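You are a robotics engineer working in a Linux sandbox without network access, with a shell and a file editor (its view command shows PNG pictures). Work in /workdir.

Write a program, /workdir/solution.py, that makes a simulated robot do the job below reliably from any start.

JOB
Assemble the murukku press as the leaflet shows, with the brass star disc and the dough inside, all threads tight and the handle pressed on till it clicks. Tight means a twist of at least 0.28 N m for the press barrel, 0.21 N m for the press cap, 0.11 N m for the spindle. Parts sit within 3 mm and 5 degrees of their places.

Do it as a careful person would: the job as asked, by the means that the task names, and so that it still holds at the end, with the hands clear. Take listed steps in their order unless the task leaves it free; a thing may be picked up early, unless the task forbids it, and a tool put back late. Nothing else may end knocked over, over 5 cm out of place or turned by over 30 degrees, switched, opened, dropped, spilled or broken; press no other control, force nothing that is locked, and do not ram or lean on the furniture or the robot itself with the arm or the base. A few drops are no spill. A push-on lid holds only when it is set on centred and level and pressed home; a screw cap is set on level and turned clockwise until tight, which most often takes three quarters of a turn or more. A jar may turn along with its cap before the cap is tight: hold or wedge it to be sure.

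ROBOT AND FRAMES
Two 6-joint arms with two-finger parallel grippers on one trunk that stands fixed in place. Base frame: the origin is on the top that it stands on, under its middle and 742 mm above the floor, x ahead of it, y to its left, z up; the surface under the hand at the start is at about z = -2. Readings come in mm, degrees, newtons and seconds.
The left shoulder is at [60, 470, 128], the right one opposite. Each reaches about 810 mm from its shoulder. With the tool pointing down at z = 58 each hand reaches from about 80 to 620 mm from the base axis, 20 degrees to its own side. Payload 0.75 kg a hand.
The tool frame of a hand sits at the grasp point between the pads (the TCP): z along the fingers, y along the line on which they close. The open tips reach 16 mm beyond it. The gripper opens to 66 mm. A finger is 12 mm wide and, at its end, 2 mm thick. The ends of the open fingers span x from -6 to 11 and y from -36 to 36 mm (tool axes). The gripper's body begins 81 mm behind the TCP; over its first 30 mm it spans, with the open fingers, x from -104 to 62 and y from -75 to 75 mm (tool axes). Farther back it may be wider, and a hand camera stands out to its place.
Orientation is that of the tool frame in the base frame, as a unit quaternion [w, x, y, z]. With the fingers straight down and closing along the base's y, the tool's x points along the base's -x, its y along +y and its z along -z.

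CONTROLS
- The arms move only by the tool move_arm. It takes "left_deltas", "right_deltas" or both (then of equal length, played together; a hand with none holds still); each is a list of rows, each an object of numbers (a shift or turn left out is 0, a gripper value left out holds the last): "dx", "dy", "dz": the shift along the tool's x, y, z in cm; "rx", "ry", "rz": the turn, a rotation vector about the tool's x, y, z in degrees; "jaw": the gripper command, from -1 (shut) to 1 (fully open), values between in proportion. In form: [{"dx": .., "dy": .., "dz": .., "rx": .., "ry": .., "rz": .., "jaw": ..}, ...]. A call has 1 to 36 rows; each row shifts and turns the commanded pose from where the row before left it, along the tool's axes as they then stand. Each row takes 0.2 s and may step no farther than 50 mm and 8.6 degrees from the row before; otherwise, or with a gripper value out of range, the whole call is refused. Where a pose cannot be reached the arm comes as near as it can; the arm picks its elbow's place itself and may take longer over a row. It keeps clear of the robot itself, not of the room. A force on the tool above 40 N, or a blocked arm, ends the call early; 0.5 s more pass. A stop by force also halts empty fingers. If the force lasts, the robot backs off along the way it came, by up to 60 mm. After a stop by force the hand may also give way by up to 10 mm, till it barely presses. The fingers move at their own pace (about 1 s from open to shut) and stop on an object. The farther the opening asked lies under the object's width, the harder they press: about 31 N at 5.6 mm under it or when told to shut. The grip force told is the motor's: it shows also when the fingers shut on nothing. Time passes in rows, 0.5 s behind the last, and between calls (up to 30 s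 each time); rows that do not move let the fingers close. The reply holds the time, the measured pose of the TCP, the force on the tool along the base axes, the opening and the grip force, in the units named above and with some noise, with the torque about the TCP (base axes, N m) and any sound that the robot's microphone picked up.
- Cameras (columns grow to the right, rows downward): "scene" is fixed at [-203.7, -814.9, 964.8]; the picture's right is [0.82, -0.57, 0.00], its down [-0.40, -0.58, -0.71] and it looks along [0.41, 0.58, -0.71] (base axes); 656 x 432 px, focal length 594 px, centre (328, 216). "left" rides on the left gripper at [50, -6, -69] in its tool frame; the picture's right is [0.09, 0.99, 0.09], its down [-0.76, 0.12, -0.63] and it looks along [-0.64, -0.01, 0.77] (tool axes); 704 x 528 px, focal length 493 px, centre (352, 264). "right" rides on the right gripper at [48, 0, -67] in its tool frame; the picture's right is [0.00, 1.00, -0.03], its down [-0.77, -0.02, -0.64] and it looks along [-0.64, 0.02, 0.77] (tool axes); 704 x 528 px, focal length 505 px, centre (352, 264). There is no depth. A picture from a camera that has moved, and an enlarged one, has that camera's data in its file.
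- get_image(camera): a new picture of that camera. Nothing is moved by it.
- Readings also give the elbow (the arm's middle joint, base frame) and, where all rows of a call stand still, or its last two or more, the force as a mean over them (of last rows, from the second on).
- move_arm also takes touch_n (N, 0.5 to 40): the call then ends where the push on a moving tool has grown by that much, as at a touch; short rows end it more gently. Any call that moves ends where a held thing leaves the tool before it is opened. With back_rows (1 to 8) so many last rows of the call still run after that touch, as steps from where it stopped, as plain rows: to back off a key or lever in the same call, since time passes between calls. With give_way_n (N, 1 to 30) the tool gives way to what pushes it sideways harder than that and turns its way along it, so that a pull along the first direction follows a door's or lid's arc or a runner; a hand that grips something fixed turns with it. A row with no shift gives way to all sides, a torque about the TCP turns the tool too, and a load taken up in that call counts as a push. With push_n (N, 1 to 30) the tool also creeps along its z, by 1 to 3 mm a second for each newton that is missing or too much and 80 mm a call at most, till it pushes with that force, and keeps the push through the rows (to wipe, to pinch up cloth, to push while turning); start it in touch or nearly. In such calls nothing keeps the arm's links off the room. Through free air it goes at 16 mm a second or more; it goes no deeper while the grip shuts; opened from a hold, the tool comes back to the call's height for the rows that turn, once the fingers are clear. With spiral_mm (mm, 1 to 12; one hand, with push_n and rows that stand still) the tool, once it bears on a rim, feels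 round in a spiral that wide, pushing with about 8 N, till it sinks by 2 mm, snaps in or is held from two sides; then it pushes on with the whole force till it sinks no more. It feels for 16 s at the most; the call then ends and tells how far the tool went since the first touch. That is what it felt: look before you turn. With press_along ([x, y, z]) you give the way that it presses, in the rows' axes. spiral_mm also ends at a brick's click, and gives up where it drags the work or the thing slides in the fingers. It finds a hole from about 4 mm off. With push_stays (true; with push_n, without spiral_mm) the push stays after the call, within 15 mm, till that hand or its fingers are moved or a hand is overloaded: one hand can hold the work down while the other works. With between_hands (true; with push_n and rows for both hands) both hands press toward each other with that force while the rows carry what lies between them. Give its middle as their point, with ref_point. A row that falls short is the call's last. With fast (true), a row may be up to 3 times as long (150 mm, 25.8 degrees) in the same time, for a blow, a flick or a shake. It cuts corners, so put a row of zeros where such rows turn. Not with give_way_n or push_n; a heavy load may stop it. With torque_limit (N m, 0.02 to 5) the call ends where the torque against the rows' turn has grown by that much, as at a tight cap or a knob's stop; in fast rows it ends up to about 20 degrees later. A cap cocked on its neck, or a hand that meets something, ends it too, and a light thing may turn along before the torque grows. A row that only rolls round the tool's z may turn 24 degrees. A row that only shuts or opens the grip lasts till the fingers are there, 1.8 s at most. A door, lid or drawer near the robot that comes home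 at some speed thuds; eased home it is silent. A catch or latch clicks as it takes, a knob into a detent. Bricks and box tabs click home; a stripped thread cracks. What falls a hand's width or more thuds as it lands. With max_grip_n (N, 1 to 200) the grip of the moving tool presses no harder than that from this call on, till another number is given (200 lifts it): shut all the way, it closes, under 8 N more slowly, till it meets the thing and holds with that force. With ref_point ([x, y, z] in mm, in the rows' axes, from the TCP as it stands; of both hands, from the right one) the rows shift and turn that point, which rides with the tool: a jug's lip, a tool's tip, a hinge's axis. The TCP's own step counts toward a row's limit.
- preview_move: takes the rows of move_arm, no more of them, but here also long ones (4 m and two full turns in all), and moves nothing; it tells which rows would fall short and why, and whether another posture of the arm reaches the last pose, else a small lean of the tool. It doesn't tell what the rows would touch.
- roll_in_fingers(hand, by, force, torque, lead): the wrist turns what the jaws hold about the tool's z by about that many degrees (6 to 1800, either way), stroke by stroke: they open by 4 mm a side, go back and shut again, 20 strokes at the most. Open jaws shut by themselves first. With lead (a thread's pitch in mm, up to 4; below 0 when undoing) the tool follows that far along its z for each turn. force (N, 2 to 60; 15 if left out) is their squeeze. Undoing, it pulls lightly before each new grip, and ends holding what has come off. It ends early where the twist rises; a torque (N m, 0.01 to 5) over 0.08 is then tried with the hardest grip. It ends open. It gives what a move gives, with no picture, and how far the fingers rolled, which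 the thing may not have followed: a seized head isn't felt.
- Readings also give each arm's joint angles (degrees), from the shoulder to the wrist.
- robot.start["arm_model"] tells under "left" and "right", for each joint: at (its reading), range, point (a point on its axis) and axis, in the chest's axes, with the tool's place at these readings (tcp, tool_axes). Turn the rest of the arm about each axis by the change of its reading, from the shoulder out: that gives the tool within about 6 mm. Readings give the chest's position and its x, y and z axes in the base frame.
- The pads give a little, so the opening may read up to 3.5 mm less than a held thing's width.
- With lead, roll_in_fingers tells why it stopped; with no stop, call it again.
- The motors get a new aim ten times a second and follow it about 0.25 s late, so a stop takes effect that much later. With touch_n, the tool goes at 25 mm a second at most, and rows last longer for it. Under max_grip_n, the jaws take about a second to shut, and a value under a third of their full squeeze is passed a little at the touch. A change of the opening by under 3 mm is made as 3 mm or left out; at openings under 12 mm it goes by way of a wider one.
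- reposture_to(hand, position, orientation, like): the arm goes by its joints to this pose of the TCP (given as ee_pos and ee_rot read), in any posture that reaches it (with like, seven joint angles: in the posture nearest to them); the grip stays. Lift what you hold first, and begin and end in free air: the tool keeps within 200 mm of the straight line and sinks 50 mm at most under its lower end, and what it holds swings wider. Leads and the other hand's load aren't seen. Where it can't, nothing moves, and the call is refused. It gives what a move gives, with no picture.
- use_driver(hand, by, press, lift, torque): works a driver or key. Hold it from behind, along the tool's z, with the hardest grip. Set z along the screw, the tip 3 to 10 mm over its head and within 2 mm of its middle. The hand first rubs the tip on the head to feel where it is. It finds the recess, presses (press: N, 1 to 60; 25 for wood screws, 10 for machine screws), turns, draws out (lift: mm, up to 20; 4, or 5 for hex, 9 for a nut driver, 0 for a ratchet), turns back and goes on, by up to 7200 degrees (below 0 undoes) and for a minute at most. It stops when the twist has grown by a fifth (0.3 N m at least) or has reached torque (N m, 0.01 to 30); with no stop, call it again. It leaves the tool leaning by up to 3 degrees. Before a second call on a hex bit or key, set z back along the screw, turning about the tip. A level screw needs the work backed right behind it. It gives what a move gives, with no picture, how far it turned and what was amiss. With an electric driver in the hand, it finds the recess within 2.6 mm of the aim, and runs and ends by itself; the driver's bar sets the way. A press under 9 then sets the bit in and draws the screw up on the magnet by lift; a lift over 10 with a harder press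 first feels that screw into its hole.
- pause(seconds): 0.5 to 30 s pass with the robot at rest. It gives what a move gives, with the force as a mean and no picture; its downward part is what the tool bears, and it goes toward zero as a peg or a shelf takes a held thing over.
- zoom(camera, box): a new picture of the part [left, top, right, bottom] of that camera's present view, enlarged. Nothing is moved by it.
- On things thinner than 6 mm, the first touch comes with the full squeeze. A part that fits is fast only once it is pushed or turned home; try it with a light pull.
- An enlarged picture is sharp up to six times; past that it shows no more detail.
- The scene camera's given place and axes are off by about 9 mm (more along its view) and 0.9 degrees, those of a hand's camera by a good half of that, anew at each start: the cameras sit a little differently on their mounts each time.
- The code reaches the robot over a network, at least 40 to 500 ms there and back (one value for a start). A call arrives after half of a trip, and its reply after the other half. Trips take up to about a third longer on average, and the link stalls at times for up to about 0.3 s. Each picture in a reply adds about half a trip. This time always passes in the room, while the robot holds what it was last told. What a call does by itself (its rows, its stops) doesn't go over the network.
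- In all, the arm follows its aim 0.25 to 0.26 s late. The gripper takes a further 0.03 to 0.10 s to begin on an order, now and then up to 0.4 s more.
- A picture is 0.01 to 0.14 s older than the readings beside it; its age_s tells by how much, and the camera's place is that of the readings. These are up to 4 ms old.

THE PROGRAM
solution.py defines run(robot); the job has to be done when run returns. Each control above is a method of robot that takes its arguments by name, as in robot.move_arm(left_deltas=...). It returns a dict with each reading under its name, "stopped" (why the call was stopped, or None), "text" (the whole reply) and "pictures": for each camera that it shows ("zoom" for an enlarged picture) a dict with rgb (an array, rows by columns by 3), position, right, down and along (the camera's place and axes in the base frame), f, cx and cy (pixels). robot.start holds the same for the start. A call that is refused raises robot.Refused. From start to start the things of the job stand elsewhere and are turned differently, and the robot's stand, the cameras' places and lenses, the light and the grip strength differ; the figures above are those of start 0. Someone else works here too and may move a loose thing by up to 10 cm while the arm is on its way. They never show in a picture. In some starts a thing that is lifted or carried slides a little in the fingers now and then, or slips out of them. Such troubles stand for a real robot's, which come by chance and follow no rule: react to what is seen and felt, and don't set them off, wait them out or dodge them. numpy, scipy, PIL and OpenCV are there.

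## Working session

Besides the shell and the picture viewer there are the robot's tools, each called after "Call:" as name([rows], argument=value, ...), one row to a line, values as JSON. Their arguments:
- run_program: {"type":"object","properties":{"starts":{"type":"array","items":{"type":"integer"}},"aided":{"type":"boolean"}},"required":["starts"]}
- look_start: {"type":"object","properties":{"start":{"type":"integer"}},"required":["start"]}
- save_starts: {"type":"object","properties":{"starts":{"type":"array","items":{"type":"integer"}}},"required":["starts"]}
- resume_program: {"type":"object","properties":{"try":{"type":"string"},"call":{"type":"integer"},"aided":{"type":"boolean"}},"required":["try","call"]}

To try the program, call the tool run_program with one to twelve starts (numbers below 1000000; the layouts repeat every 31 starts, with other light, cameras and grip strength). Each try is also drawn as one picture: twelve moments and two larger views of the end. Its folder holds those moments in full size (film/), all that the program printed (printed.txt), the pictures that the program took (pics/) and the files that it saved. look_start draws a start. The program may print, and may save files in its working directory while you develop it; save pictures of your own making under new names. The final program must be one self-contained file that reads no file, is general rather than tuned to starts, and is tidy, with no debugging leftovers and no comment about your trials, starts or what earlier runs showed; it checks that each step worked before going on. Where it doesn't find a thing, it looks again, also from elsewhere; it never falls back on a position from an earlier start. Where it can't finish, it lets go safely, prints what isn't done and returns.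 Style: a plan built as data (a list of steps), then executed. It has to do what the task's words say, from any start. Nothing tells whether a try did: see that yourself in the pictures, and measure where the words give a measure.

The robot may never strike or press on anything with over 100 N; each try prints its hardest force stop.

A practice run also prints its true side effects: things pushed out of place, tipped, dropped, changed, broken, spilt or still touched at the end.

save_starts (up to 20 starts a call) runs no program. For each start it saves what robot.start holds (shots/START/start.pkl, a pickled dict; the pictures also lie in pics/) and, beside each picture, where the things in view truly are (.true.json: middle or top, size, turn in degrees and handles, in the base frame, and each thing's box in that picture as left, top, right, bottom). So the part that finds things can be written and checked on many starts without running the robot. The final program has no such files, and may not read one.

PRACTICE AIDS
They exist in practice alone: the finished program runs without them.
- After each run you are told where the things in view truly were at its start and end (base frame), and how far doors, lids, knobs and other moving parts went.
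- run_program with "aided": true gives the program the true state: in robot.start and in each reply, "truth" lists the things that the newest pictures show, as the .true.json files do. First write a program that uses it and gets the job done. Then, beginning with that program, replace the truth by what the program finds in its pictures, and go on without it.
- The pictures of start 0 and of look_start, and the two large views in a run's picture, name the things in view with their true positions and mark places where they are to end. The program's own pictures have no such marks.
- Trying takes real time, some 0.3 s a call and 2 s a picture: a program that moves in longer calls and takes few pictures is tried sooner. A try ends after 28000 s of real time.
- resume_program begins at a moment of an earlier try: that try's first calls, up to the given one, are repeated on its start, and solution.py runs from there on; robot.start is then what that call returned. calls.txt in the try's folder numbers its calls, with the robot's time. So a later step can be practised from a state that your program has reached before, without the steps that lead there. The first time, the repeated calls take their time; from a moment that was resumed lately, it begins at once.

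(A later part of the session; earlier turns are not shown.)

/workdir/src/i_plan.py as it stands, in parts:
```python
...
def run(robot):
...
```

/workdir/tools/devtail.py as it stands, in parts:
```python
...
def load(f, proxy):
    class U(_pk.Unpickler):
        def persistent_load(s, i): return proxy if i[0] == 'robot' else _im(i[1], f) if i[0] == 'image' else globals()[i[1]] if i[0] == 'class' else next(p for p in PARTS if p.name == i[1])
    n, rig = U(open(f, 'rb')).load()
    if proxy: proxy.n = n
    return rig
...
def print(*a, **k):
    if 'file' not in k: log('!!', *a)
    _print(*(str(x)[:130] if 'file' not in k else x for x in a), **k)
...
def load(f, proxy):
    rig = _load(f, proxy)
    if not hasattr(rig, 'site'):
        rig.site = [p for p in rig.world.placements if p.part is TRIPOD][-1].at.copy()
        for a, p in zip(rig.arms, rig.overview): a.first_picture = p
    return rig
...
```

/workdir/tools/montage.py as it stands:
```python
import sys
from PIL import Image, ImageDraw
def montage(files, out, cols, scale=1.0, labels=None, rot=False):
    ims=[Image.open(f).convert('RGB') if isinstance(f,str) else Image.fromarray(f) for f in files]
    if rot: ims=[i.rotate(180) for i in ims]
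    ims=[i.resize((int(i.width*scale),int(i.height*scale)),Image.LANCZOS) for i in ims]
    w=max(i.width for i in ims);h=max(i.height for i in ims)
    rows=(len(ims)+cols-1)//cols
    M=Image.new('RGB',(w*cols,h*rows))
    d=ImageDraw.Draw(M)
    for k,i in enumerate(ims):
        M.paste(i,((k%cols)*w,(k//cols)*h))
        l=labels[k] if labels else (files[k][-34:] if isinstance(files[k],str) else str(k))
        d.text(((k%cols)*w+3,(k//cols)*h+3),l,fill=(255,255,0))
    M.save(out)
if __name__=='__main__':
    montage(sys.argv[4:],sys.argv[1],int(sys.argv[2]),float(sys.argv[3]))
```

Call:
run_program(starts=[96,97,98,99,100,101,102,103,104,105,106,107])

```text
start 96: the program ran to its end; ended at 930 s after 541 calls; force stops 0; side effects: none; picture: runs/067_start96/film.png
truly, at the start (base frame, mm): press tripod middle [298.0, 23.0, 36.0], turned 18.0 degrees; star disc middle [253.0, 236.0, 12.0], turned 86.0 degrees; dough roll middle [394.0, 338.0, 31.0], turned -29.0 degrees; piston middle [261.0, -207.0, 14.0], turned 161.0 degrees; press barrel middle [388.0, 225.0, 44.0], turned -60.0 degrees; press cap middle [396.0, -216.0, 16.0], turned -165.0 degrees; spindle middle [376.0, -309.0, 50.0], turned -6.0 degrees; wooden handle middle [265.0, -310.0, 11.0], turned -174.0 degrees; disc tray middle [323.0, 282.0, 5.0], turned -98.0 degrees; spindle tray middle [337.0, -253.0, 15.0], turned -94.0 degrees; murukku press leaflet middle [627.0, 47.0, 132.0], turned -87.0 degrees
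truly, at the end (base frame, mm): press tripod middle [160.0, -71.0, 36.0], turned 19.0 degrees; dough roll middle [166.0, -87.0, 92.0], turned -90.0 degrees; piston middle [165.0, -87.0, 131.0], turned -172.0 degrees; press barrel middle [165.0, -87.0, 106.0], turned 49.0 degrees; press cap middle [165.0, -87.0, 153.0], turned 104.0 degrees; spindle middle [165.0, -87.0, 190.0], turned -33.0 degrees; wooden handle middle [165.0, -87.0, 234.0], turned -104.0 degrees; noodle disc middle [264.0, 344.0, 12.0], turned -98.0 degrees; disc tray middle [323.0, 282.0, 5.0], turned -98.0 degrees; spindle tray middle [336.0, -253.0, 15.0], turned -94.0 degrees; napkin middle [356.0, -536.0, 22.0], its own corners [[356.0, -517.0, -1.0], [349.0, -636.0, 7.0], [386.0, -650.0, -1.0], [428.0, -416.0, -1.0]], 30% lying open
The press is assembled.

start 97: the program ran to its end; ended at 1332 s after 696 calls; force stops 1, the hardest at 40 N; side effects: none; picture: runs/067_start97/film.png
truly, at the start (base frame, mm): press tripod middle [414.0, 16.0, 39.0], turned 159.0 degrees; star disc middle [295.0, 317.0, 10.0], turned -117.0 degrees; dough roll middle [438.0, 355.0, 32.0], turned -128.0 degrees; piston middle [220.0, -182.0, 15.0], turned -51.0 degrees; press barrel middle [425.0, 256.0, 47.0], turned -96.0 degrees; press cap middle [406.0, -185.0, 16.0], turned -42.0 degrees; spindle middle [368.0, -309.0, 54.0], turned -69.0 degrees; wooden handle middle [255.0, -295.0, 11.0], turned 153.0 degrees; disc tray middle [379.0, 348.0, 3.0], turned -107.0 degrees; noodle disc middle [328.0, 418.0, 10.0], turned -107.0 degrees; spindle tray middle [321.0, -241.0, 16.0], turned -96.0 degrees; murukku press leaflet middle [633.0, 139.0, 130.0], turned -94.0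 degrees
truly, at the end (base frame, mm): press tripod middle [139.0, -100.0, 39.0], turned 154.0 degrees; dough roll middle [148.0, -83.0, 101.0], turned 160.0 degrees; piston middle [148.0, -82.0, 143.0], turned -11.0 degrees; press barrel middle [148.0, -83.0, 117.0], turned -158.0 degrees; press cap middle [148.0, -83.0, 169.0], turned 49.0 degrees; spindle middle [148.0, -83.0, 208.0], turned 114.0 degrees; wooden handle middle [148.0, -83.0, 258.0], turned -103.0 degrees; noodle disc middle [328.0, 418.0, 10.0], turned -107.0 degrees; spindle tray middle [321.0, -241.0, 16.0], turned -96.0 degrees; disc tray middle [379.0, 348.0, 3.0], turned -107.0 degrees; napkin middle [294.0, -513.0, 20.0], its own corners [[296.0, -494.0, -2.0], [276.0, -612.0, 6.0], [311.0, -630.0, -2.0], [378.0, -402.0, -2.0]], 30% lying open; murukku press leaflet middle [633.0, 139.0, 130.0], turned -94.0 degrees
stand the tripod within reach: stopped in row 8 (left hand): the force on the tool passed its limit at 40 N (the readings are from after the stop); the commanded pose is now the measured one
lay the star disc into the ring: stopped in row 6 (left hand): the held thing left the tool; the commanded pose is now the measured one
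lay the star disc into the ring: there is no room for the hand round the star disc
lay the star disc into the ring: there is no room for the hand round the star disc
lay the star disc into the ring: there is no room for the hand round the star disc
lay the star disc into the ring: there is no room for the hand round the star disc
lay the star disc into the ring: there is no room for the hand round the star disc
lay the star disc into the ring: there is no room for the hand round the star disc
set the cap on the barrel: the cap has been moved
set the handle on the spindle: stopped in row 5 (right hand): the held thing left the tool; the commanded pose is now the measured one
The press is assembled.

start 98: the program ran to its end; ended at 1054 s after 587 calls; force stops 0; side effects: none; picture: runs/067_start98/film.png
truly, at the start (base frame, mm): press tripod middle [287.0, -35.0, 35.0], turned 105.0 degrees; star disc middle [210.0, 192.0, 9.0], turned 79.0 degrees; dough roll middle [310.0, 312.0, 29.0], turned -138.0 degrees; press barrel middle [341.0, 196.0, 43.0], turned -174.0 degrees; press cap middle [379.0, -209.0, 13.0], turned -63.0 degrees; spindle middle [386.0, -292.0, 50.0], turned 133.0 degrees; wooden handle middle [263.0, -344.0, 8.0], turned -149.0 degrees; disc tray middle [275.0, 244.0, 1.0], turned -88.0 degrees; noodle disc middle [205.0, 296.0, 9.0], turned -88.0 degrees; spindle tray middle [309.0, -276.0, 12.0], turned -76.0 degrees; murukku press leaflet middle [552.0, 43.0, 127.0], turned -89.0 degrees
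truly, at the end (base frame, mm): press tripod middle [138.0, -94.0, 35.0], turned 123.0 degrees; dough roll middle [155.0, -83.0, 97.0], turned 168.0 degrees; press barrel middle [154.0, -83.0, 111.0], turned -90.0 degrees; press cap middle [154.0, -83.0, 162.0], turned -1.0 degrees; spindle middle [154.0, -83.0, 203.0], turned 38.0 degrees; wooden handle middle [154.0, -83.0, 251.0], turned -104.0 degrees; noodle disc middle [205.0, 296.0, 9.0], turned -88.0 degrees; spindle tray middle [309.0, -276.0, 12.0], turned -76.0 degrees; disc tray middle [275.0, 244.0, 1.0], turned -88.0 degrees; napkin middle [304.0, -591.0, 18.0], its own corners [[304.0, -573.0, -5.0], [298.0, -692.0, 3.0], [335.0, -706.0, -5.0], [375.0, -472.0, -5.0]], 30% lying open; murukku press leaflet middle [552.0, 43.0, 127.0], turned -89.0 degrees
The press is assembled.

start 99: the program ran to its end; ended at 1016 s after 569 calls; force stops 0; side effects: none; picture: runs/067_start99/film.png
truly, at the start (base frame, mm): press tripod middle [190.0, -39.0, 30.0], turned 92.0 degrees; star disc middle [108.0, 168.0, 5.0], turned -129.0 degrees; dough roll middle [254.0, 248.0, 25.0], turned -33.0 degrees; piston middle [259.0, -277.0, 7.0], turned -14.0 degrees; press barrel middle [246.0, 129.0, 38.0], turned 174.0 degrees; press cap middle [409.0, -247.0, 8.0], turned 70.0 degrees; spindle middle [418.0, -325.0, 45.0], turned 145.0 degrees; wooden handle middle [320.0, -343.0, 4.0], turned -179.0 degrees; murukku press leaflet middle [537.0, 44.0, 123.0], turned -76.0 degrees; spindle tray middle [353.0, -296.0, 8.0], turned -77.0 degrees; disc tray middle [181.0, 202.0, -3.0], turned -102.0 degrees; noodle disc middle [128.0, 268.0, 5.0], turned -102.0 degrees
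truly, at the end (base frame, mm): press tripod middle [135.0, -95.0, 30.0], turned 129.0 degrees; dough roll middle [149.0, -84.0, 91.0], turned -69.0 degrees; press barrel middle [149.0, -83.0, 105.0], turned -126.0 degrees; press cap middle [149.0, -83.0, 156.0], turned -150.0 degrees; spindle middle [149.0, -83.0, 196.0], turned -175.0 degrees; wooden handle middle [149.0, -83.0, 243.0], turned -105.0 degrees; spindle tray middle [353.0, -296.0, 8.0], turned -77.0 degrees; noodle disc middle [128.0, 268.0, 5.0], turned -102.0 degrees; disc tray middle [181.0, 202.0, -3.0], turned -102.0 degrees; napkin middle [387.0, -581.0, 13.0], its own corners [[383.0, -562.0, -9.0], [400.0, -680.0, -1.0], [439.0, -687.0, -9.0], [434.0, -449.0, -9.0]], 30% lying open; murukku press leaflet middle [537.0, 44.0, 123.0], turned -76.0 degrees
The press is assembled.

start 100: the program ran to its end; ended at 1213 s after 665 calls; force stops 0; side effects: none; picture: runs/067_start100/film.png
truly, at the start (base frame, mm): press tripod middle [364.0, -21.0, 34.0], turned 149.0 degrees; star disc middle [314.0, 204.0, 9.0], turned -108.0 degrees; dough roll middle [444.0, 280.0, 29.0], turned 92.0 degrees; piston middle [151.0, -239.0, 11.0], turned -106.0 degrees; press barrel middle [440.0, 153.0, 43.0], turned -60.0 degrees; press cap middle [318.0, -232.0, 13.0], turned 121.0 degrees; spindle middle [347.0, -316.0, 49.0], turned -111.0 degrees; wooden handle middle [220.0, -323.0, 8.0], turned -20.0 degrees; disc tray middle [386.0, 236.0, 1.0], turned -103.0 degrees; noodle disc middle [332.0, 300.0, 9.0], turned -103.0 degrees; murukku press leaflet middle [596.0, -117.0, 127.0], turned -98.0 degrees; spindle tray middle [261.0, -275.0, 12.0], turned -79.0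 degrees
truly, at the end (base frame, mm): press tripod middle [119.0, -90.0, 34.0], turned 109.0 degrees; dough roll middle [137.0, -85.0, 94.0], turned 36.0 degrees; piston middle [136.0, -85.0, 135.0], turned -62.0 degrees; press barrel middle [137.0, -84.0, 110.0], turned -84.0 degrees; press cap middle [137.0, -84.0, 160.0], turned -135.0 degrees; spindle middle [137.0, -84.0, 198.0], turned 38.0 degrees; wooden handle middle [137.0, -84.0, 246.0], turned 79.0 degrees; spindle tray middle [261.0, -275.0, 12.0], turned -79.0 degrees; noodle disc middle [332.0, 300.0, 9.0], turned -103.0 degrees; disc tray middle [386.0, 236.0, 1.0], turned -103.0 degrees; napkin middle [229.0, -608.0, 18.0], its own corners [[232.0, -590.0, -5.0], [204.0, -705.0, 3.0], [237.0, -727.0, -5.0], [322.0, -504.0, -5.0]], 30% lying open; murukku press leaflet middle [596.0, -117.0, 127.0], turned -98.0 degrees
set the spindle into the cap: the spindle sits askew in the fingers
The press is assembled.

start 101: the program ran to its end; ended at 1140 s after 600 calls; force stops 0; side effects: none; picture: runs/067_start101/film.png
truly, at the start (base frame, mm): press tripod middle [334.0, 96.0, 30.0], turned 104.0 degrees; star disc middle [353.0, 327.0, 5.0], turned 85.0 degrees; dough roll middle [470.0, 410.0, 24.0], turned -126.0 degrees; piston middle [213.0, -194.0, 8.0], turned -56.0 degrees; press barrel middle [471.0, 342.0, 37.0], turned 137.0 degrees; press cap middle [374.0, -242.0, 9.0], turned 13.0 degrees; spindle middle [350.0, -328.0, 44.0], turned -20.0 degrees; wooden handle middle [233.0, -275.0, 5.0], turned -166.0 degrees; disc tray middle [418.0, 372.0, -2.0], turned -89.0 degrees; noodle disc middle [351.0, 418.0, 5.0], turned -89.0 degrees; spindle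 tray middle [292.0, -259.0, 9.0], turned -104.0 degrees; murukku press leaflet middle [615.0, 18.0, 125.0], turned -97.0 degrees
truly, at the end (base frame, mm): press tripod middle [162.0, -94.0, 30.0], turned 131.0 degrees; dough roll middle [175.0, -83.0, 87.0], turned 155.0 degrees; press barrel middle [175.0, -82.0, 100.0], turned 178.0 degrees; press cap middle [175.0, -82.0, 148.0], turned 173.0 degrees; spindle middle [175.0, -82.0, 185.0], turned 35.0 degrees; wooden handle middle [175.0, -82.0, 230.0], turned -106.0 degrees; spindle tray middle [292.0, -259.0, 9.0], turned -104.0 degrees; noodle disc middle [351.0, 418.0, 5.0], turned -89.0 degrees; disc tray middle [418.0, 372.0, -2.0], turned -89.0 degrees; napkin middle [250.0, -510.0, 15.0], its own corners [[253.0, -492.0, -7.0], [226.0, -608.0, 1.0], [260.0, -629.0, -7.0], [341.0, -405.0, -7.0]], 30% lying open
The press is assembled.

start 102: the program ran to its end; ended at 1039 s after 642 calls; force stops 0; side effects: none; picture: runs/067_start102/film.png
truly, at the start (base frame, mm): press tripod middle [281.0, -25.0, 29.0], turned -16.0 degrees; star disc middle [197.0, 200.0, 5.0], turned -103.0 degrees; dough roll middle [305.0, 332.0, 24.0], turned -70.0 degrees; piston middle [250.0, -293.0, 7.0], turned -179.0 degrees; press barrel middle [340.0, 217.0, 36.0], turned -135.0 degrees; press cap middle [407.0, -269.0, 9.0], turned -142.0 degrees; spindle middle [453.0, -348.0, 43.0], turned -84.0 degrees; wooden handle middle [303.0, -391.0, 4.0], turned 176.0 degrees; disc tray middle [262.0, 255.0, -2.0], turned -83.0 degrees; noodle disc middle [183.0, 297.0, 5.0], turned -83.0 degrees; murukku press leaflet middle [574.0, 34.0, 124.0], turned -82.0 degrees; spindle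 tray middle [350.0, -318.0, 8.0], turned -75.0 degrees
truly, at the end (base frame, mm): press tripod middle [165.0, -66.0, 29.0], turned -8.0 degrees; dough roll middle [161.0, -82.0, 85.0], turned -76.0 degrees; press barrel middle [162.0, -83.0, 99.0], turned -74.0 degrees; press cap middle [162.0, -83.0, 146.0], turned -18.0 degrees; spindle middle [162.0, -83.0, 183.0], turned -85.0 degrees; wooden handle middle [162.0, -83.0, 227.0], turned -101.0 degrees; spindle tray middle [349.0, -318.0, 8.0], turned -75.0 degrees; noodle disc middle [183.0, 297.0, 5.0], turned -83.0 degrees; disc tray middle [262.0, 255.0, -2.0], turned -83.0 degrees; napkin middle [361.0, -593.0, 15.0], its own corners [[360.0, -575.0, -8.0], [362.0, -694.0, 0.0], [401.0, -705.0, -8.0], [423.0, -469.0, -8.0]], 30% lying open; murukku press leaflet middle [574.0, 34.0, 124.0], turned -82.0 degrees
The press is assembled.

start 103: the program ran to its end; ended at 984 s after 559 calls; force stops 0; side effects: none; picture: runs/067_start103/film.png
truly, at the start (base frame, mm): press tripod middle [306.0, 5.0, 35.0], turned 115.0 degrees; dough roll middle [382.0, 349.0, 31.0], turned 20.0 degrees; piston middle [217.0, -220.0, 14.0], turned -57.0 degrees; press barrel middle [389.0, 207.0, 43.0], turned -29.0 degrees; press cap middle [386.0, -245.0, 15.0], turned 38.0 degrees; spindle middle [374.0, -330.0, 49.0], turned -63.0 degrees; wooden handle middle [260.0, -333.0, 11.0], turned 180.0 degrees; disc tray middle [331.0, 290.0, 5.0], turned -98.0 degrees; noodle disc middle [266.0, 353.0, 12.0], turned -98.0 degrees; murukku press leaflet middle [573.0, 61.0, 131.0], turned -94.0 degrees; spindle tray middle [298.0, -281.0, 15.0], turned -99.0 degrees
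truly, at the end (base frame, mm): press tripod middle [149.0, -94.0, 35.0], turned 127.0 degrees; dough roll middle [163.0, -83.0, 90.0], turned -39.0 degrees; piston middle [163.0, -82.0, 128.0], turned -31.0 degrees; press barrel middle [163.0, -83.0, 105.0], turned 46.0 degrees; press cap middle [163.0, -83.0, 152.0], turned -51.0 degrees; spindle middle [163.0, -83.0, 186.0], turned -7.0 degrees; wooden handle middle [163.0, -83.0, 230.0], turned -104.0 degrees; noodle disc middle [266.0, 353.0, 12.0], turned -98.0 degrees; spindle tray middle [298.0, -281.0, 15.0], turned -99.0 degrees; disc tray middle [331.0, 290.0, 5.0], turned -98.0 degrees; napkin middle [252.0, -527.0, 22.0], its own corners [[254.0, -509.0, -1.0], [234.0, -626.0, 7.0], [269.0, -645.0, -1.0], [337.0, -417.0, -1.0]], 30% lying open; murukku press leaflet middle [573.0, 61.0, 131.0], turned -94.0 degrees
The press is assembled.

start 104: the program ran to its end; ended at 1282 s after 590 calls; force stops 0; side effects: none; picture: runs/067_start104/film.png
truly, at the start (base frame, mm): press tripod middle [350.0, -57.0, 35.0], turned 19.0 degrees; star disc middle [300.0, 204.0, 6.0], turned -98.0 degrees; dough roll middle [421.0, 277.0, 28.0], turned -72.0 degrees; piston middle [271.0, -246.0, 11.0], turned 24.0 degrees; press barrel middle [431.0, 201.0, 43.0], turned -139.0 degrees; press cap middle [404.0, -296.0, 12.0], turned -122.0 degrees; spindle middle [402.0, -374.0, 51.0], turned 129.0 degrees; wooden handle middle [274.0, -373.0, 7.0], turned -24.0 degrees; disc tray middle [376.0, 244.0, -1.0], turned -101.0 degrees; spindle tray middle [323.0, -319.0, 12.0], turned -102.0 degrees; noodle disc middle [319.0, 305.0, 6.0], turned -101.0 degrees; murukku press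 leaflet middle [620.0, 16.0, 126.0], turned -98.0 degrees
truly, at the end (base frame, mm): press tripod middle [136.0, -75.0, 35.0], turned 20.0 degrees; dough roll middle [141.0, -93.0, 98.0], turned -122.0 degrees; piston middle [142.0, -92.0, 140.0], turned 50.0 degrees; press barrel middle [142.0, -93.0, 114.0], turned -47.0 degrees; press cap middle [142.0, -93.0, 167.0], turned -172.0 degrees; spindle middle [142.0, -93.0, 206.0], turned 82.0 degrees; wooden handle middle [142.0, -93.0, 256.0], turned 78.0 degrees; noodle disc middle [319.0, 305.0, 6.0], turned -101.0 degrees; spindle tray middle [323.0, -319.0, 12.0], turned -102.0 degrees; disc tray middle [376.0, 244.0, -1.0], turned -101.0 degrees; napkin middle [239.0, -606.0, 16.0], its own corners [[243.0, -587.0, -6.0], [214.0, -703.0, 2.0], [247.0, -724.0, -6.0], [333.0, -502.0, -6.0]], 30% lying open
The press is assembled.

start 105: the program ran to its end; ended at 984 s after 579 calls; force stops 0; side effects: none; picture: runs/067_start105/film.png
truly, at the start (base frame, mm): press tripod middle [406.0, 44.0, 36.0], turned -127.0 degrees; star disc middle [313.0, 280.0, 9.0], turned 77.0 degrees; dough roll middle [421.0, 394.0, 30.0], turned 55.0 degrees; piston middle [232.0, -154.0, 12.0], turned -141.0 degrees; press barrel middle [451.0, 279.0, 45.0], turned -77.0 degrees; press cap middle [389.0, -188.0, 14.0], turned 20.0 degrees; spindle middle [317.0, -328.0, 52.0], turned 53.0 degrees; wooden handle middle [225.0, -264.0, 9.0], turned 170.0 degrees; spindle tray middle [284.0, -228.0, 13.0], turned -114.0 degrees; noodle disc middle [305.0, 376.0, 9.0], turned -87.0 degrees; disc tray middle [376.0, 329.0, 1.0], turned -87.0 degrees; murukku press leaflet middle [618.0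, 8.0, 128.0], turned -96.0 degrees
truly, at the end (base frame, mm): press tripod middle [130.0, -99.0, 36.0], turned 171.0 degrees; dough roll middle [133.0, -79.0, 100.0], turned -21.0 degrees; piston middle [133.0, -80.0, 144.0], turned -110.0 degrees; press barrel middle [133.0, -80.0, 115.0], turned -53.0 degrees; press cap middle [133.0, -80.0, 168.0], turned 152.0 degrees; spindle middle [133.0, -80.0, 210.0], turned -106.0 degrees; wooden handle middle [133.0, -80.0, 259.0], turned -102.0 degrees; noodle disc middle [305.0, 376.0, 9.0], turned -87.0 degrees; spindle tray middle [284.0, -228.0, 13.0], turned -114.0 degrees; disc tray middle [376.0, 329.0, 1.0], turned -87.0 degrees; napkin middle [256.0, -523.0, 18.0], its own corners [[260.0, -505.0, -5.0], [233.0, -621.0, 3.0], [268.0, -642.0, -5.0], [347.0, -417.0, -5.0]], 30% lying open
The press is assembled.

start 106: the program ran to its end; ended at 1082 s after 608 calls; force stops 0; side effects: none; picture: runs/067_start106/film.png
truly, at the start (base frame, mm): press tripod middle [275.0, -9.0, 33.0], turned 40.0 degrees; star disc middle [166.0, 196.0, 9.0], turned -47.0 degrees; dough roll middle [239.0, 350.0, 28.0], turned -180.0 degrees; piston middle [270.0, -245.0, 11.0], turned 151.0 degrees; press barrel middle [292.0, 246.0, 41.0], turned 127.0 degrees; press cap middle [384.0, -234.0, 12.0], turned 89.0 degrees; spindle middle [425.0, -329.0, 47.0], turned 2.0 degrees; wooden handle middle [311.0, -331.0, 8.0], turned -143.0 degrees; murukku press leaflet middle [518.0, 121.0, 127.0], turned -80.0 degrees; disc tray middle [213.0, 270.0, 1.0], turned -72.0 degrees; spindle tray middle [345.0, -284.0, 12.0], turned -83.0 degrees; noodle disc middle [130.0, 299.0, 9.0],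 turned -72.0 degrees
truly, at the end (base frame, mm): press tripod middle [166.0, -67.0, 33.0], turned 9.0 degrees; dough roll middle [168.0, -86.0, 92.0], turned -131.0 degrees; piston middle [168.0, -84.0, 132.0], turned 176.0 degrees; press barrel middle [169.0, -84.0, 106.0], turned -29.0 degrees; press cap middle [169.0, -84.0, 154.0], turned 46.0 degrees; spindle middle [169.0, -84.0, 193.0], turned 18.0 degrees; wooden handle middle [169.0, -84.0, 239.0], turned -101.0 degrees; spindle tray middle [345.0, -284.0, 12.0], turned -84.0 degrees; disc tray middle [213.0, 270.0, 1.0], turned -72.0 degrees; noodle disc middle [130.0, 299.0, 9.0], turned -72.0 degrees; napkin middle [382.0, -538.0, 18.0], its own corners [[379.0, -520.0, -5.0], [393.0, -638.0, 3.0], [432.0, -646.0, -5.0], [432.0, -408.0, -5.0]], 30% lying open; murukku press leaflet middle [518.0, 121.0, 127.0], turned -80.0 degrees
stand the tripod within reach: stopped in row 7 (right hand): the held thing left the tool; the commanded pose is now the measured one
The press is assembled.

start 107: the program ran to its end; ended at 1366 s after 642 calls; force stops 0; side effects: none; picture: runs/067_start107/film.png
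truly, at the start (base frame, mm): press tripod middle [292.0, 0.0, 39.0], turned 85.0 degrees; star disc middle [242.0, 236.0, 12.0], turned 115.0 degrees; dough roll middle [343.0, 350.0, 33.0], turned 94.0 degrees; piston middle [229.0, -277.0, 16.0], turned -59.0 degrees; press barrel middle [381.0, 221.0, 47.0], turned 105.0 degrees; press cap middle [368.0, -255.0, 17.0], turned 38.0 degrees; spindle middle [394.0, -378.0, 54.0], turned 140.0 degrees; wooden handle middle [289.0, -363.0, 13.0], turned -35.0 degrees; disc tray middle [312.0, 289.0, 5.0], turned -85.0 degrees; noodle disc middle [235.0, 332.0, 12.0], turned -85.0 degrees; spindle tray middle [318.0, -320.0, 17.0], turned -91.0 degrees; murukku press leaflet middle [589.0, -55.0, 132.0], turned -94.0 degrees
truly, at the end (base frame, mm): press tripod middle [155.0, -62.0, 39.0], turned 7.0 degrees; dough roll middle [160.0, -79.0, 100.0], turned 42.0 degrees; press barrel middle [157.0, -80.0, 114.0], turned -46.0 degrees; press cap middle [157.0, -80.0, 165.0], turned 147.0 degrees; spindle middle [157.0, -80.0, 204.0], turned 26.0 degrees; wooden handle middle [157.0, -80.0, 252.0], turned 75.0 degrees; noodle disc middle [235.0, 332.0, 12.0], turned -85.0 degrees; spindle tray middle [318.0, -320.0, 17.0], turned -91.0 degrees; disc tray middle [312.0, 289.0, 5.0], turned -85.0 degrees; napkin middle [272.0, -606.0, 22.0], its own corners [[274.0, -588.0, 0.0], [255.0, -705.0, 7.0], [291.0, -724.0, 0.0], [355.0, -494.0, 0.0]], 30% lying open; murukku press leaflet middle [589.0, -55.0, 132.0], turned -94.0 degrees
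set the barrel into the ring: stopped in row 11 (left hand): the held thing left the tool; the commanded pose is now the measured one
The press is assembled.
```

View /workdir/runs/067_start97/film.png

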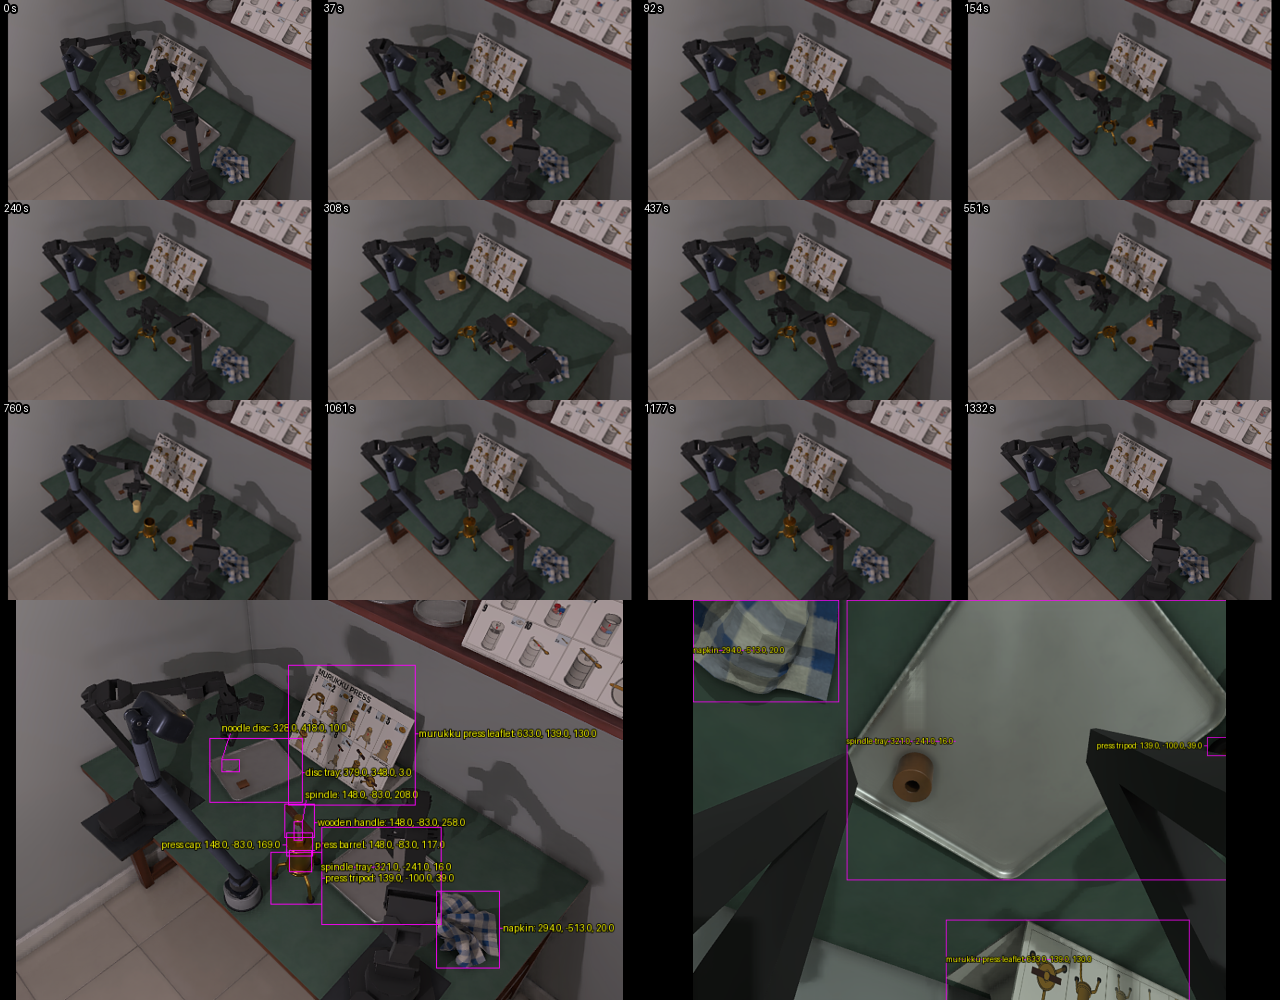

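```bash
cd /workdir && cat tools/raw.py; ls runs/067_start97/pics | grep -v json | sed -n 28,75p | tr '\n' ' '; sed -n 56,150p runs/067_start97/calls.txt | cut -c1-150
```

```text
import sys,glob
sys.path.insert(0,'/workdir/tools')
from montage import montage
from PIL import Image
import numpy as np
cols,scale=int(sys.argv[1]),float(sys.argv[2])
L=[(r,int(n)) for a in sys.argv[3:] for r,ns in [a.split(':')] for n in ns.split(',')]
montage([np.array(Image.open(glob.glob(f'/workdir/runs/{r}/pics/{n:03d}_*.png')[0]).convert('RGB').resize((704,528))) for r,n in L],'/workdir/tmp/m.png',cols,scale,[f'{r} {n}' for r,n in L])
063_right.png 065_right.png 068_right.png 070_right.png 076_left.png 078_left.png 095_right.png 099_left.png 103_left.png 105_left.png 115_left.png 122_right.png 125_right.png 128_right.png 131_right.png 133_right.png 136_right.png 138_right.png 140_right.png 143_right.png 145_right.png 147_right.png 150_right.png 152_right.png 156_right.png 159_right.png 161_right.png 164_right.png 166_right.png 168_right.png 170_right.png 173_right.png 175_right.png 177_right.png 179_right.png 182_right.png 184_right.png 187_right.png 192_right.png 196_right.png 200_right.png 204_right.png 208_right.png 212_right.png 216_right.png 219_right.png 227_right.png 229_right.png 56 107.5 s get_image
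57 109.3 s move_arm
58 109.5 s get_image
59 128.3 s move_arm
60 130.0 s move_arm
61 136.3 s move_arm
62 136.4 s get_image
63 140.3 s move_arm
64 140.4 s get_image
65 142.3 s move_arm
66 143.4 s move_arm
67 144.6 s move_arm
68 146.2 s move_arm
69 148.5 s move_arm
70 149.5 s move_arm
71 153.6 s move_arm
72 156.4 s move_arm
73 158.3 s move_arm
74 159.5 s move_arm
75 160.5 s move_arm
76 167.2 s move_arm
77 173.9 s move_arm
78 174.0 s get_image
79 180.2 s move_arm
80 186.5 s move_arm
81 186.6 s get_image
82 189.1 s move_arm
83 197.1 s move_arm
84 197.2 s get_image
85 199.4 s move_arm
86 199.5 s get_image
87 200.6 s move_arm
88 202.7 s move_arm
89 203.7 s move_arm
90 204.7 s move_arm
91 206.4 s move_arm
92 208.1 s move_arm
93 209.7 s move_arm
94 216.2 s move_arm
95 216.3 s get_image
96 226.6 s move_arm
97 227.6 s move_arm
98 233.8 s move_arm
99 239.8 s move_arm
100 239.9 s get_image
101 245.2 s move_arm
102 248.2 s move_arm
103 248.4 s get_image
104 254.6 s move_arm
105 254.7 s get_image
106 268.3 s move_arm
107 268.4 s get_image
108 273.5 s move_arm
109 273.6 s get_image
110 288.6 s move_arm
111 288.7 s get_image
112 293.9 s move_arm
113 294.0 s get_image
114 302.3 s move_arm
115 302.4 s get_image
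116 308.1 s move_arm
117 308.2 s get_image
118 313.9 s move_arm
119 314.0 s get_image
120 321.8 s move_arm
121 321.9 s get_image
122 327.6 s move_arm
123 327.7 s get_image
124 333.7 s move_arm
125 333.9 s get_image
126 344.6 s move_arm
127 349.6 s move_arm
128 349.7 s get_image
129 354.7 s move_arm
130 356.6 s move_arm
131 356.7 s get_image
132 362.0 s move_arm
133 362.1 s get_image
134 368.1 s move_arm
135 368.2 s get_image
136 373.2 s move_arm
137 373.4 s get_image
138 379.2 s move_arm
139 379.4 s get_image
140 384.5 s move_arm
141 384.6 s get_image
142 391.8 s move_arm
143 391.9 s get_image
144 397.4 s move_arm
145 397.5 s get_image
146 402.3 s move_arm
147 402.4 s get_image
148 409.6 s move_arm
149 409.7 s get_image
150 414.4 s move_arm
```

```bash
cd /workdir && ls runs/067_start97/pics | grep -v json | sed -n 75,90p | tr '\n' ' '; python tools/raw.py 4 0.45 067_start97:78,105,115,122,125,140,156,159,184,187,192,208,212,216,219,227
```

```text
229_right.png 235_right.png 237_right.png 241_right.png 245_left.png 248_left.png 250_left.png 258_left.png 260_left.png 263_left.png 265_left.png 270_right.png 272_right.png 276_right.png 303_right.png 324_right.png 
```

View /workdir/tmp/m.png

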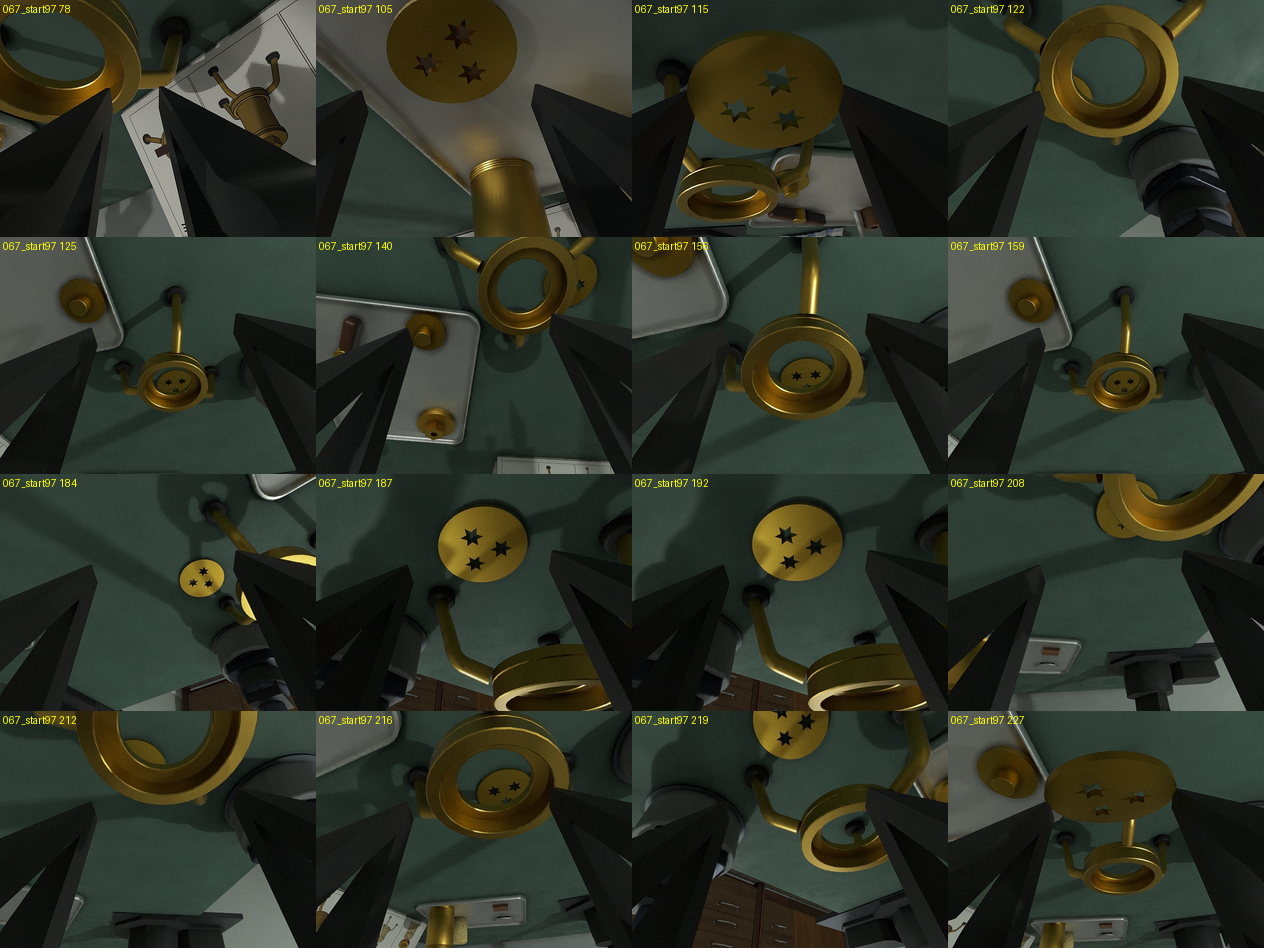

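```bash
cd /workdir && cat > tools/discpic.py <<'EOF'
import sys,glob,os,subprocess
# the last right-hand picture of the 2nd run of right pictures after the survey (disc in ring) for each try of a run
args=[]
for d in sorted(glob.glob(f'/workdir/runs/{sys.argv[1]}_*'),key=lambda s:int(s.split('start')[1])):
    P=[(int(os.path.basename(f)[:-4].split('_')[0]),os.path.basename(f)[:-4].split('_')[1]) for f in sorted(glob.glob(d+'/pics/*.png'))]
    P=[p for p in P if p[1]!='scene']
    groups=[]
    for n,s in P:
        if groups and groups[-1][0]==s: groups[-1][1].append(n)
        else: groups.append((s,[n]))
    lefts=[i for i,g in enumerate(groups) if g[0]=='left']
    k=int(sys.argv[2])
    args.append(f'{os.path.basename(d)}:{groups[lefts[-2]-1][1][-1] if k==0 else groups[lefts[-1]+1][1][0]}')
subprocess.run(['python','/workdir/tools/raw.py','4','0.4',*args])
EOF
python tools/discpic.py 067 0
```

```text
(no output)
```

View /workdir/tmp/m.png

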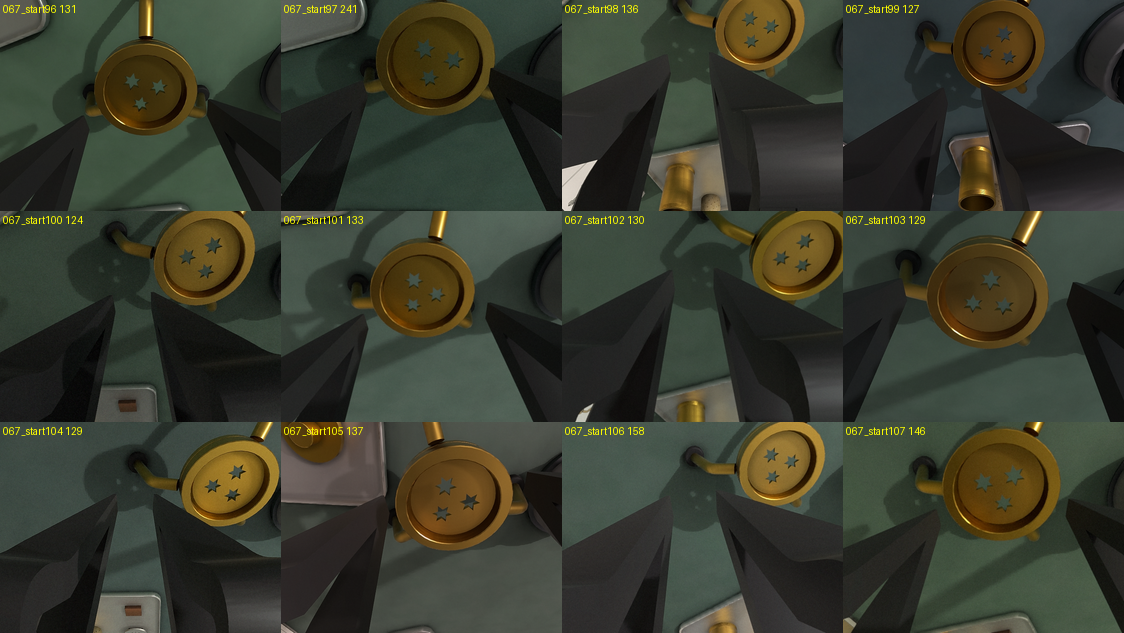

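```bash
cd /workdir; cmp solution.py tmp/final_067.py && echo same; ls runs/067_start107 runs/067_start107/film; for r in runs/062_* runs/057_* runs/051_* runs/061_*; do echo -n "$(basename $r) "; grep "INSPECT dough" $r/log.txt | tail -1 | cut -c1-170; done; grep -n "^DOUGH" -A3 src/b_shapes.py; ls shots | head -3; python - <<'EOF'
import json,glob
for f in sorted(glob.glob('/workdir/shots/*/pics/*scene*.true.json'))[:14]:
    T={t['name']:t for t in (lambda d: d if isinstance(d,list) else d.get('things',d))(json.load(open(f)))}
    print(f.split('/')[3], [(n,T[n].get('size')) for n in ('dough roll','press barrel','piston') if n in T])
EOF
```

```text
same
runs/067_start107:
calls.txt
film
film.png
pics
printed.txt
solution.py

runs/067_start107/film:
00_0s.png
01_39s.png
02_99s.png
03_159s.png
04_229s.png
05_341s.png
06_425s.png
07_586s.png
08_819s.png
09_1068s.png
10_1185s.png
11_1366s.png
062_start84   INSPECT dough proud 14.01 tilt 2.7 [140.63 -89.32  84.42] moved [ 0.35 -2.12] vs truth (array([-1.41, -5.69, 11.39]), 0) tripod yaw -105.0
062_start85   INSPECT dough proud 0.83 tilt 0.2 [152.43 -82.73  65.84] moved [ 0.51 -0.53] vs truth (array([-8.68, -0.74, -0.16]), 0) tripod yaw -123.0
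062_start86   INSPECT dough proud 0.33 tilt 0.4 [162.34 -83.1   59.8 ] moved [ 0.7  -0.63] vs truth (array([ 5.35, -3.29, -0.2 ]), 0) tripod yaw -117.0
062_start87   INSPECT dough proud 1.52 tilt 0.6 [162.98 -90.53  61.54] moved [ 1.25 -1.52] vs truth (array([-3.99, -2.2 ,  0.54]), 0) tripod yaw -137.0
062_start88   INSPECT dough proud 1.18 tilt 0.8 [169.44 -71.79  61.39] moved [0.31 2.27] vs truth (array([-5.34, -0.44,  0.39]), 0) tripod yaw 127.0
062_start89   INSPECT dough proud 0.39 tilt 0.3 [152.59 -80.68  67.32] moved [ 0.5  -0.74] vs truth (array([ 0.64,  0.2 , -0.68]), 0) tripod yaw 66.0
062_start90   INSPECT dough proud 0.74 tilt 0.5 [148.47 -95.78  73.03] moved [ 0.18 -1.3 ] vs truth (array([-1.55, -0.55,  0.03]), 0) tripod yaw 10.0
062_start91   INSPECT dough proud 14.54 tilt 1.0 [141.23 -91.72  82.89] moved [-2.71 -5.18] vs truth (array([-4.95, -3.18, 12.89]), 0) tripod yaw 113.0
062_start92   INSPECT dough proud 0.89 tilt 0.1 [143.43 -79.39  71.55] moved [0.36 0.2 ] vs truth (array([-2.56,  3.54, -0.45]), 0) tripod yaw -7.0
062_start93   INSPECT dough proud 1.15 tilt 0.3 [168.79 -78.57  61.88] moved [1.53 9.19] vs truth (array([-3.13, -2.41,  0.88]), 0) tripod yaw -127.0
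062_start94   INSPECT dough proud 13.98 tilt 1.2 [150.1  -92.35  84.17] moved [ 1.27 -4.93] vs truth (array([ 1.77, -3.85, 14.16]), 0) tripod yaw -108.0
062_start95   INSPECT dough proud 1.07 tilt 1.1 [160.39 -92.81  59.73] moved [ 1.36 -6.57] vs truth (array([2.94, 2.32, 0.72]), 0) tripod yaw -114.0
057_start53   INSPECT dough proud 1.64 tilt 1.6 [144.08 -91.81  71.81] moved [ 0.81 -2.86] vs truth (array([-0.95, -0.98, -1.21]), 0) tripod yaw -116.0
057_start57   INSPECT dough proud 1.39 tilt 2.6 [169.63 -76.14  61.15] moved [0.58 0.81] vs truth (array([-4.77,  1.61,  0.12]), 0) tripod yaw 129.0
057_start60   INSPECT dough proud 2.79 tilt 1.5 [145.01 -87.18  71.43] moved [-0.13  0.89] vs truth (array([-2.33,  3.15,  1.42]), 0) tripod yaw -135.0
057_start61 057_start63   INSPECT dough proud 1.72 tilt 2.7 [144.58 -88.5   71.76] moved [0.17 1.07] vs truth (array([2.54, 2.15, 1.72]), 0) tripod yaw -122.0
057_start64   INSPECT dough proud 2.67 tilt 1.3 [162.08 -82.23  61.6 ] moved [1.84 2.45] vs truth (array([3.92, 3.12, 2.59]), 0) tripod yaw -136.0
057_start65   INSPECT dough proud 1.55 tilt 1.2 [165.75 -83.6   65.27] moved [ 2.53 -1.39] vs truth (array([-1.32, -0.02,  0.26]), 0) tripod yaw -94.0
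057_start66   INSPECT dough proud 2.46 tilt 2.4 [145.98 -75.37  73.66] moved [0.89 1.06] vs truth (array([-0.28,  3.46,  2.64]), 0) tripod yaw 152.0
057_start67   INSPECT dough proud 0.80 tilt 1.8 [152.23 -86.12  67.23] moved [ 0.54 -2.43] vs truth (array([1.99, 0.75, 0.22]), 0) tripod yaw 130.0
057_start68   INSPECT dough proud 1.36 tilt 2.7 [149.28 -71.4   62.  ] moved [2.66 2.3 ] vs truth (array([8.55, 3.44, 0.97]), 0) tripod yaw 76.0
057_start69   INSPECT dough proud 2.74 tilt 8.1 [151.02 -73.8   66.9 ] moved [0.7  5.99] vs truth (array([2.73, 0.14, 0.61]), 0) tripod yaw 133.0
057_start70   INSPECT dough proud 1.16 tilt 0.8 [161.22 -83.53  60.19] moved [-2.03 -0.88] vs truth (array([-2.56, -0.21,  1.19]), 0) tripod yaw 126.0
051_start39   INSPECT dough proud 2.54 tilt 7.5 [165.6  -64.99  61.5 ] moved [1.94 5.74] vs truth (array([-1.92,  2.28,  2.26]), 0) tripod yaw 139.0
051_start40   INSPECT dough proud 2.76 tilt 0.6 [160.59 -89.95  60.25] moved [0.73 0.82] vs truth (array([-1.58, -1.22,  2.24]), 0) tripod yaw -27.0
051_start41   INSPECT dough proud 6.99 tilt 6.4 [162.85 -83.66  70.86] moved [ 1.68 -3.38] vs truth (array([ 0.74, -0.51,  5.68]), 0) tripod yaw 128.0
051_start42   INSPECT dough proud 0.93 tilt 3.0 [154.29 -90.09  68.11] moved [3.84 2.4 ] vs truth (array([3.57, 3.59, 0.07]), 0) tripod yaw 14.0
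051_start43   INSPECT dough proud 1.30 tilt 0.8 [134.95 -71.57  70.48] moved [-2.46  1.64] vs truth (array([1.88, 2.85, 1.47]), 0) tripod yaw 174.0
051_start44   INSPECT dough proud 1.53 tilt 1.8 [159.93 -86.54  63.73] moved [-2.09 -2.74] vs truth (array([-2.47, -1.87,  0.71]), 0) tripod yaw 13.0
051_start45   INSPECT dough proud 1.67 tilt 2.7 [158.57 -83.38  71.58] moved [0.79 2.35] vs truth (array([0.12, 2.34, 1.55]), 0) tripod yaw 25.0
051_start46   INSPECT dough proud 3.22 tilt 0.5 [170.1  -78.31  58.61] moved [2.45 0.65] vs truth (array([-3.06, -2.54,  1.61]), 0) tripod yaw -5.0
051_start47   INSPECT dough proud 3.01 tilt 1.5 [154.82 -77.17  70.  ] moved [1.73 1.07] vs truth (array([-1.43,  0.13,  2.99]), 0) tripod yaw 0.0
051_start48   INSPECT dough proud 1.80 tilt 2.8 [154.99 -75.52  65.67] moved [-0.03  2.53] vs truth (array([4.59, 2.13, 0.64]), 0) tripod yaw 3.0
051_start49   INSPECT dough proud 0.98 tilt 1.3 [159.11 -83.44  61.58] moved [-2.08 -0.62] vs truth (array([-1.48,  0.06,  0.58]), 0) tripod yaw -130.0
051_start50   INSPECT dough proud 1.88 tilt 2.0 [161.79 -81.92  57.87] moved [1.49 0.24] vs truth (array([-4.6 ,  2.17,  1.86]), 0) tripod yaw 157.0
061_start74   INSPECT dough proud 0.79 tilt 1.0 [140.01 -75.97  70.18] moved [ 0.53 -1.67] vs truth (array([2.77, 2.45, 1.18]), 0) tripod yaw 177.0
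061_start75   INSPECT dough proud 0.84 tilt 0.3 [162.14 -78.74  63.39] moved [ 1.04 -0.66] vs truth (array([-0.94, -0.85,  0.39]), 0) tripod yaw 15.0
061_start76   INSPECT dough proud 8.35 tilt 3.0 [155.52 -79.59  78.85] moved [ 1.07 -4.02] vs truth (array([-0.97, -0.72,  8.81]), 0) tripod yaw 24.0
061_start79   INSPECT dough proud 1.15 tilt 0.2 [158.88 -85.67  65.7 ] moved [1.89 0.67] vs truth (array([3.81, 0.43, 0.7 ]), 0) tripod yaw 3.0
061_start81 061_start82   INSPECT dough proud 0.88 tilt 0.5 [147.63 -94.03  70.5 ] moved [-0.76 -0.27] vs truth (array([-0.4 , -1.76, -1.5 ]), 0) tripod yaw 163.0
061_start83   INSPECT dough proud 13.97 tilt 1.2 [139.14 -91.36  79.2 ] moved [-1.5 -9.4] vs truth (array([-1.08, -5.83, 14.19]), 180) tripod yaw -122.0
061_start84 192:DOUGH = Part(
193-    "dough", [Tube(0, 21.5, 0, 55, "oOs", 4.8), Tube(0, 18.5, 55, 58.0, "O")], [],
194-    0, 21.5, 58.0, 4.0, "dough", (12.0, 57.5), lying=(21.5, 90), faint=0.06)
195-PISTON = Part(
0
1
10
0 [('dough roll', [40.0, 40.0, 54.0]), ('press barrel', [52.0, 52.0, 79.0]), ('piston', [45.0, 45.0, 22.0])]
1 [('dough roll', [46.0, 46.0, 62.0]), ('press barrel', [60.0, 60.0, 90.0]), ('piston', [52.0, 52.0, 26.0])]
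10 [('dough roll', [41.0, 41.0, 55.0]), ('press barrel', [53.0, 53.0, 81.0]), ('piston', [46.0, 46.0, 23.0])]
11 [('dough roll', [46.0, 46.0, 63.0]), ('press barrel', [60.0, 60.0, 92.0]), ('piston', [52.0, 52.0, 26.0])]
12 [('dough roll', [46.0, 46.0, 62.0]), ('press barrel', [60.0, 60.0, 92.0]), ('piston', [52.0, 52.0, 26.0])]
13 [('dough roll', [43.0, 43.0, 58.0]), ('press barrel', [56.0, 56.0, 85.0]), ('piston', [48.0, 48.0, 24.0])]
14 [('dough roll', [44.0, 44.0, 60.0]), ('press barrel', [58.0, 58.0, 88.0]), ('piston', [50.0, 50.0, 25.0])]
15 [('dough roll', [41.0, 41.0, 55.0]), ('press barrel', [53.0, 53.0, 80.0]), ('piston', [46.0, 46.0, 23.0])]
16 [('dough roll', [45.0, 45.0, 60.0]), ('press barrel', [58.0, 58.0, 88.0]), ('piston', [50.0, 50.0, 25.0])]
17 [('dough roll', [45.0, 45.0, 61.0]), ('press barrel', [59.0, 59.0, 89.0]), ('piston', [51.0, 51.0, 25.0])]
18 [('dough roll', [41.0, 41.0, 56.0]), ('press barrel', [54.0, 54.0, 82.0]), ('piston', [46.0, 46.0, 23.0])]
19 [('dough roll', [41.0, 41.0, 55.0]), ('press barrel', [53.0, 53.0, 80.0]), ('piston', [46.0, 46.0, 23.0])]
2 [('dough roll', [42.0, 42.0, 57.0]), ('press barrel', [55.0, 55.0, 84.0]), ('piston', [48.0, 48.0, 24.0])]
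20 [('dough roll', [46.0, 46.0, 62.0]), ('press barrel', [60.0, 60.0, 91.0]), ('piston', [52.0, 52.0, 26.0])]
```

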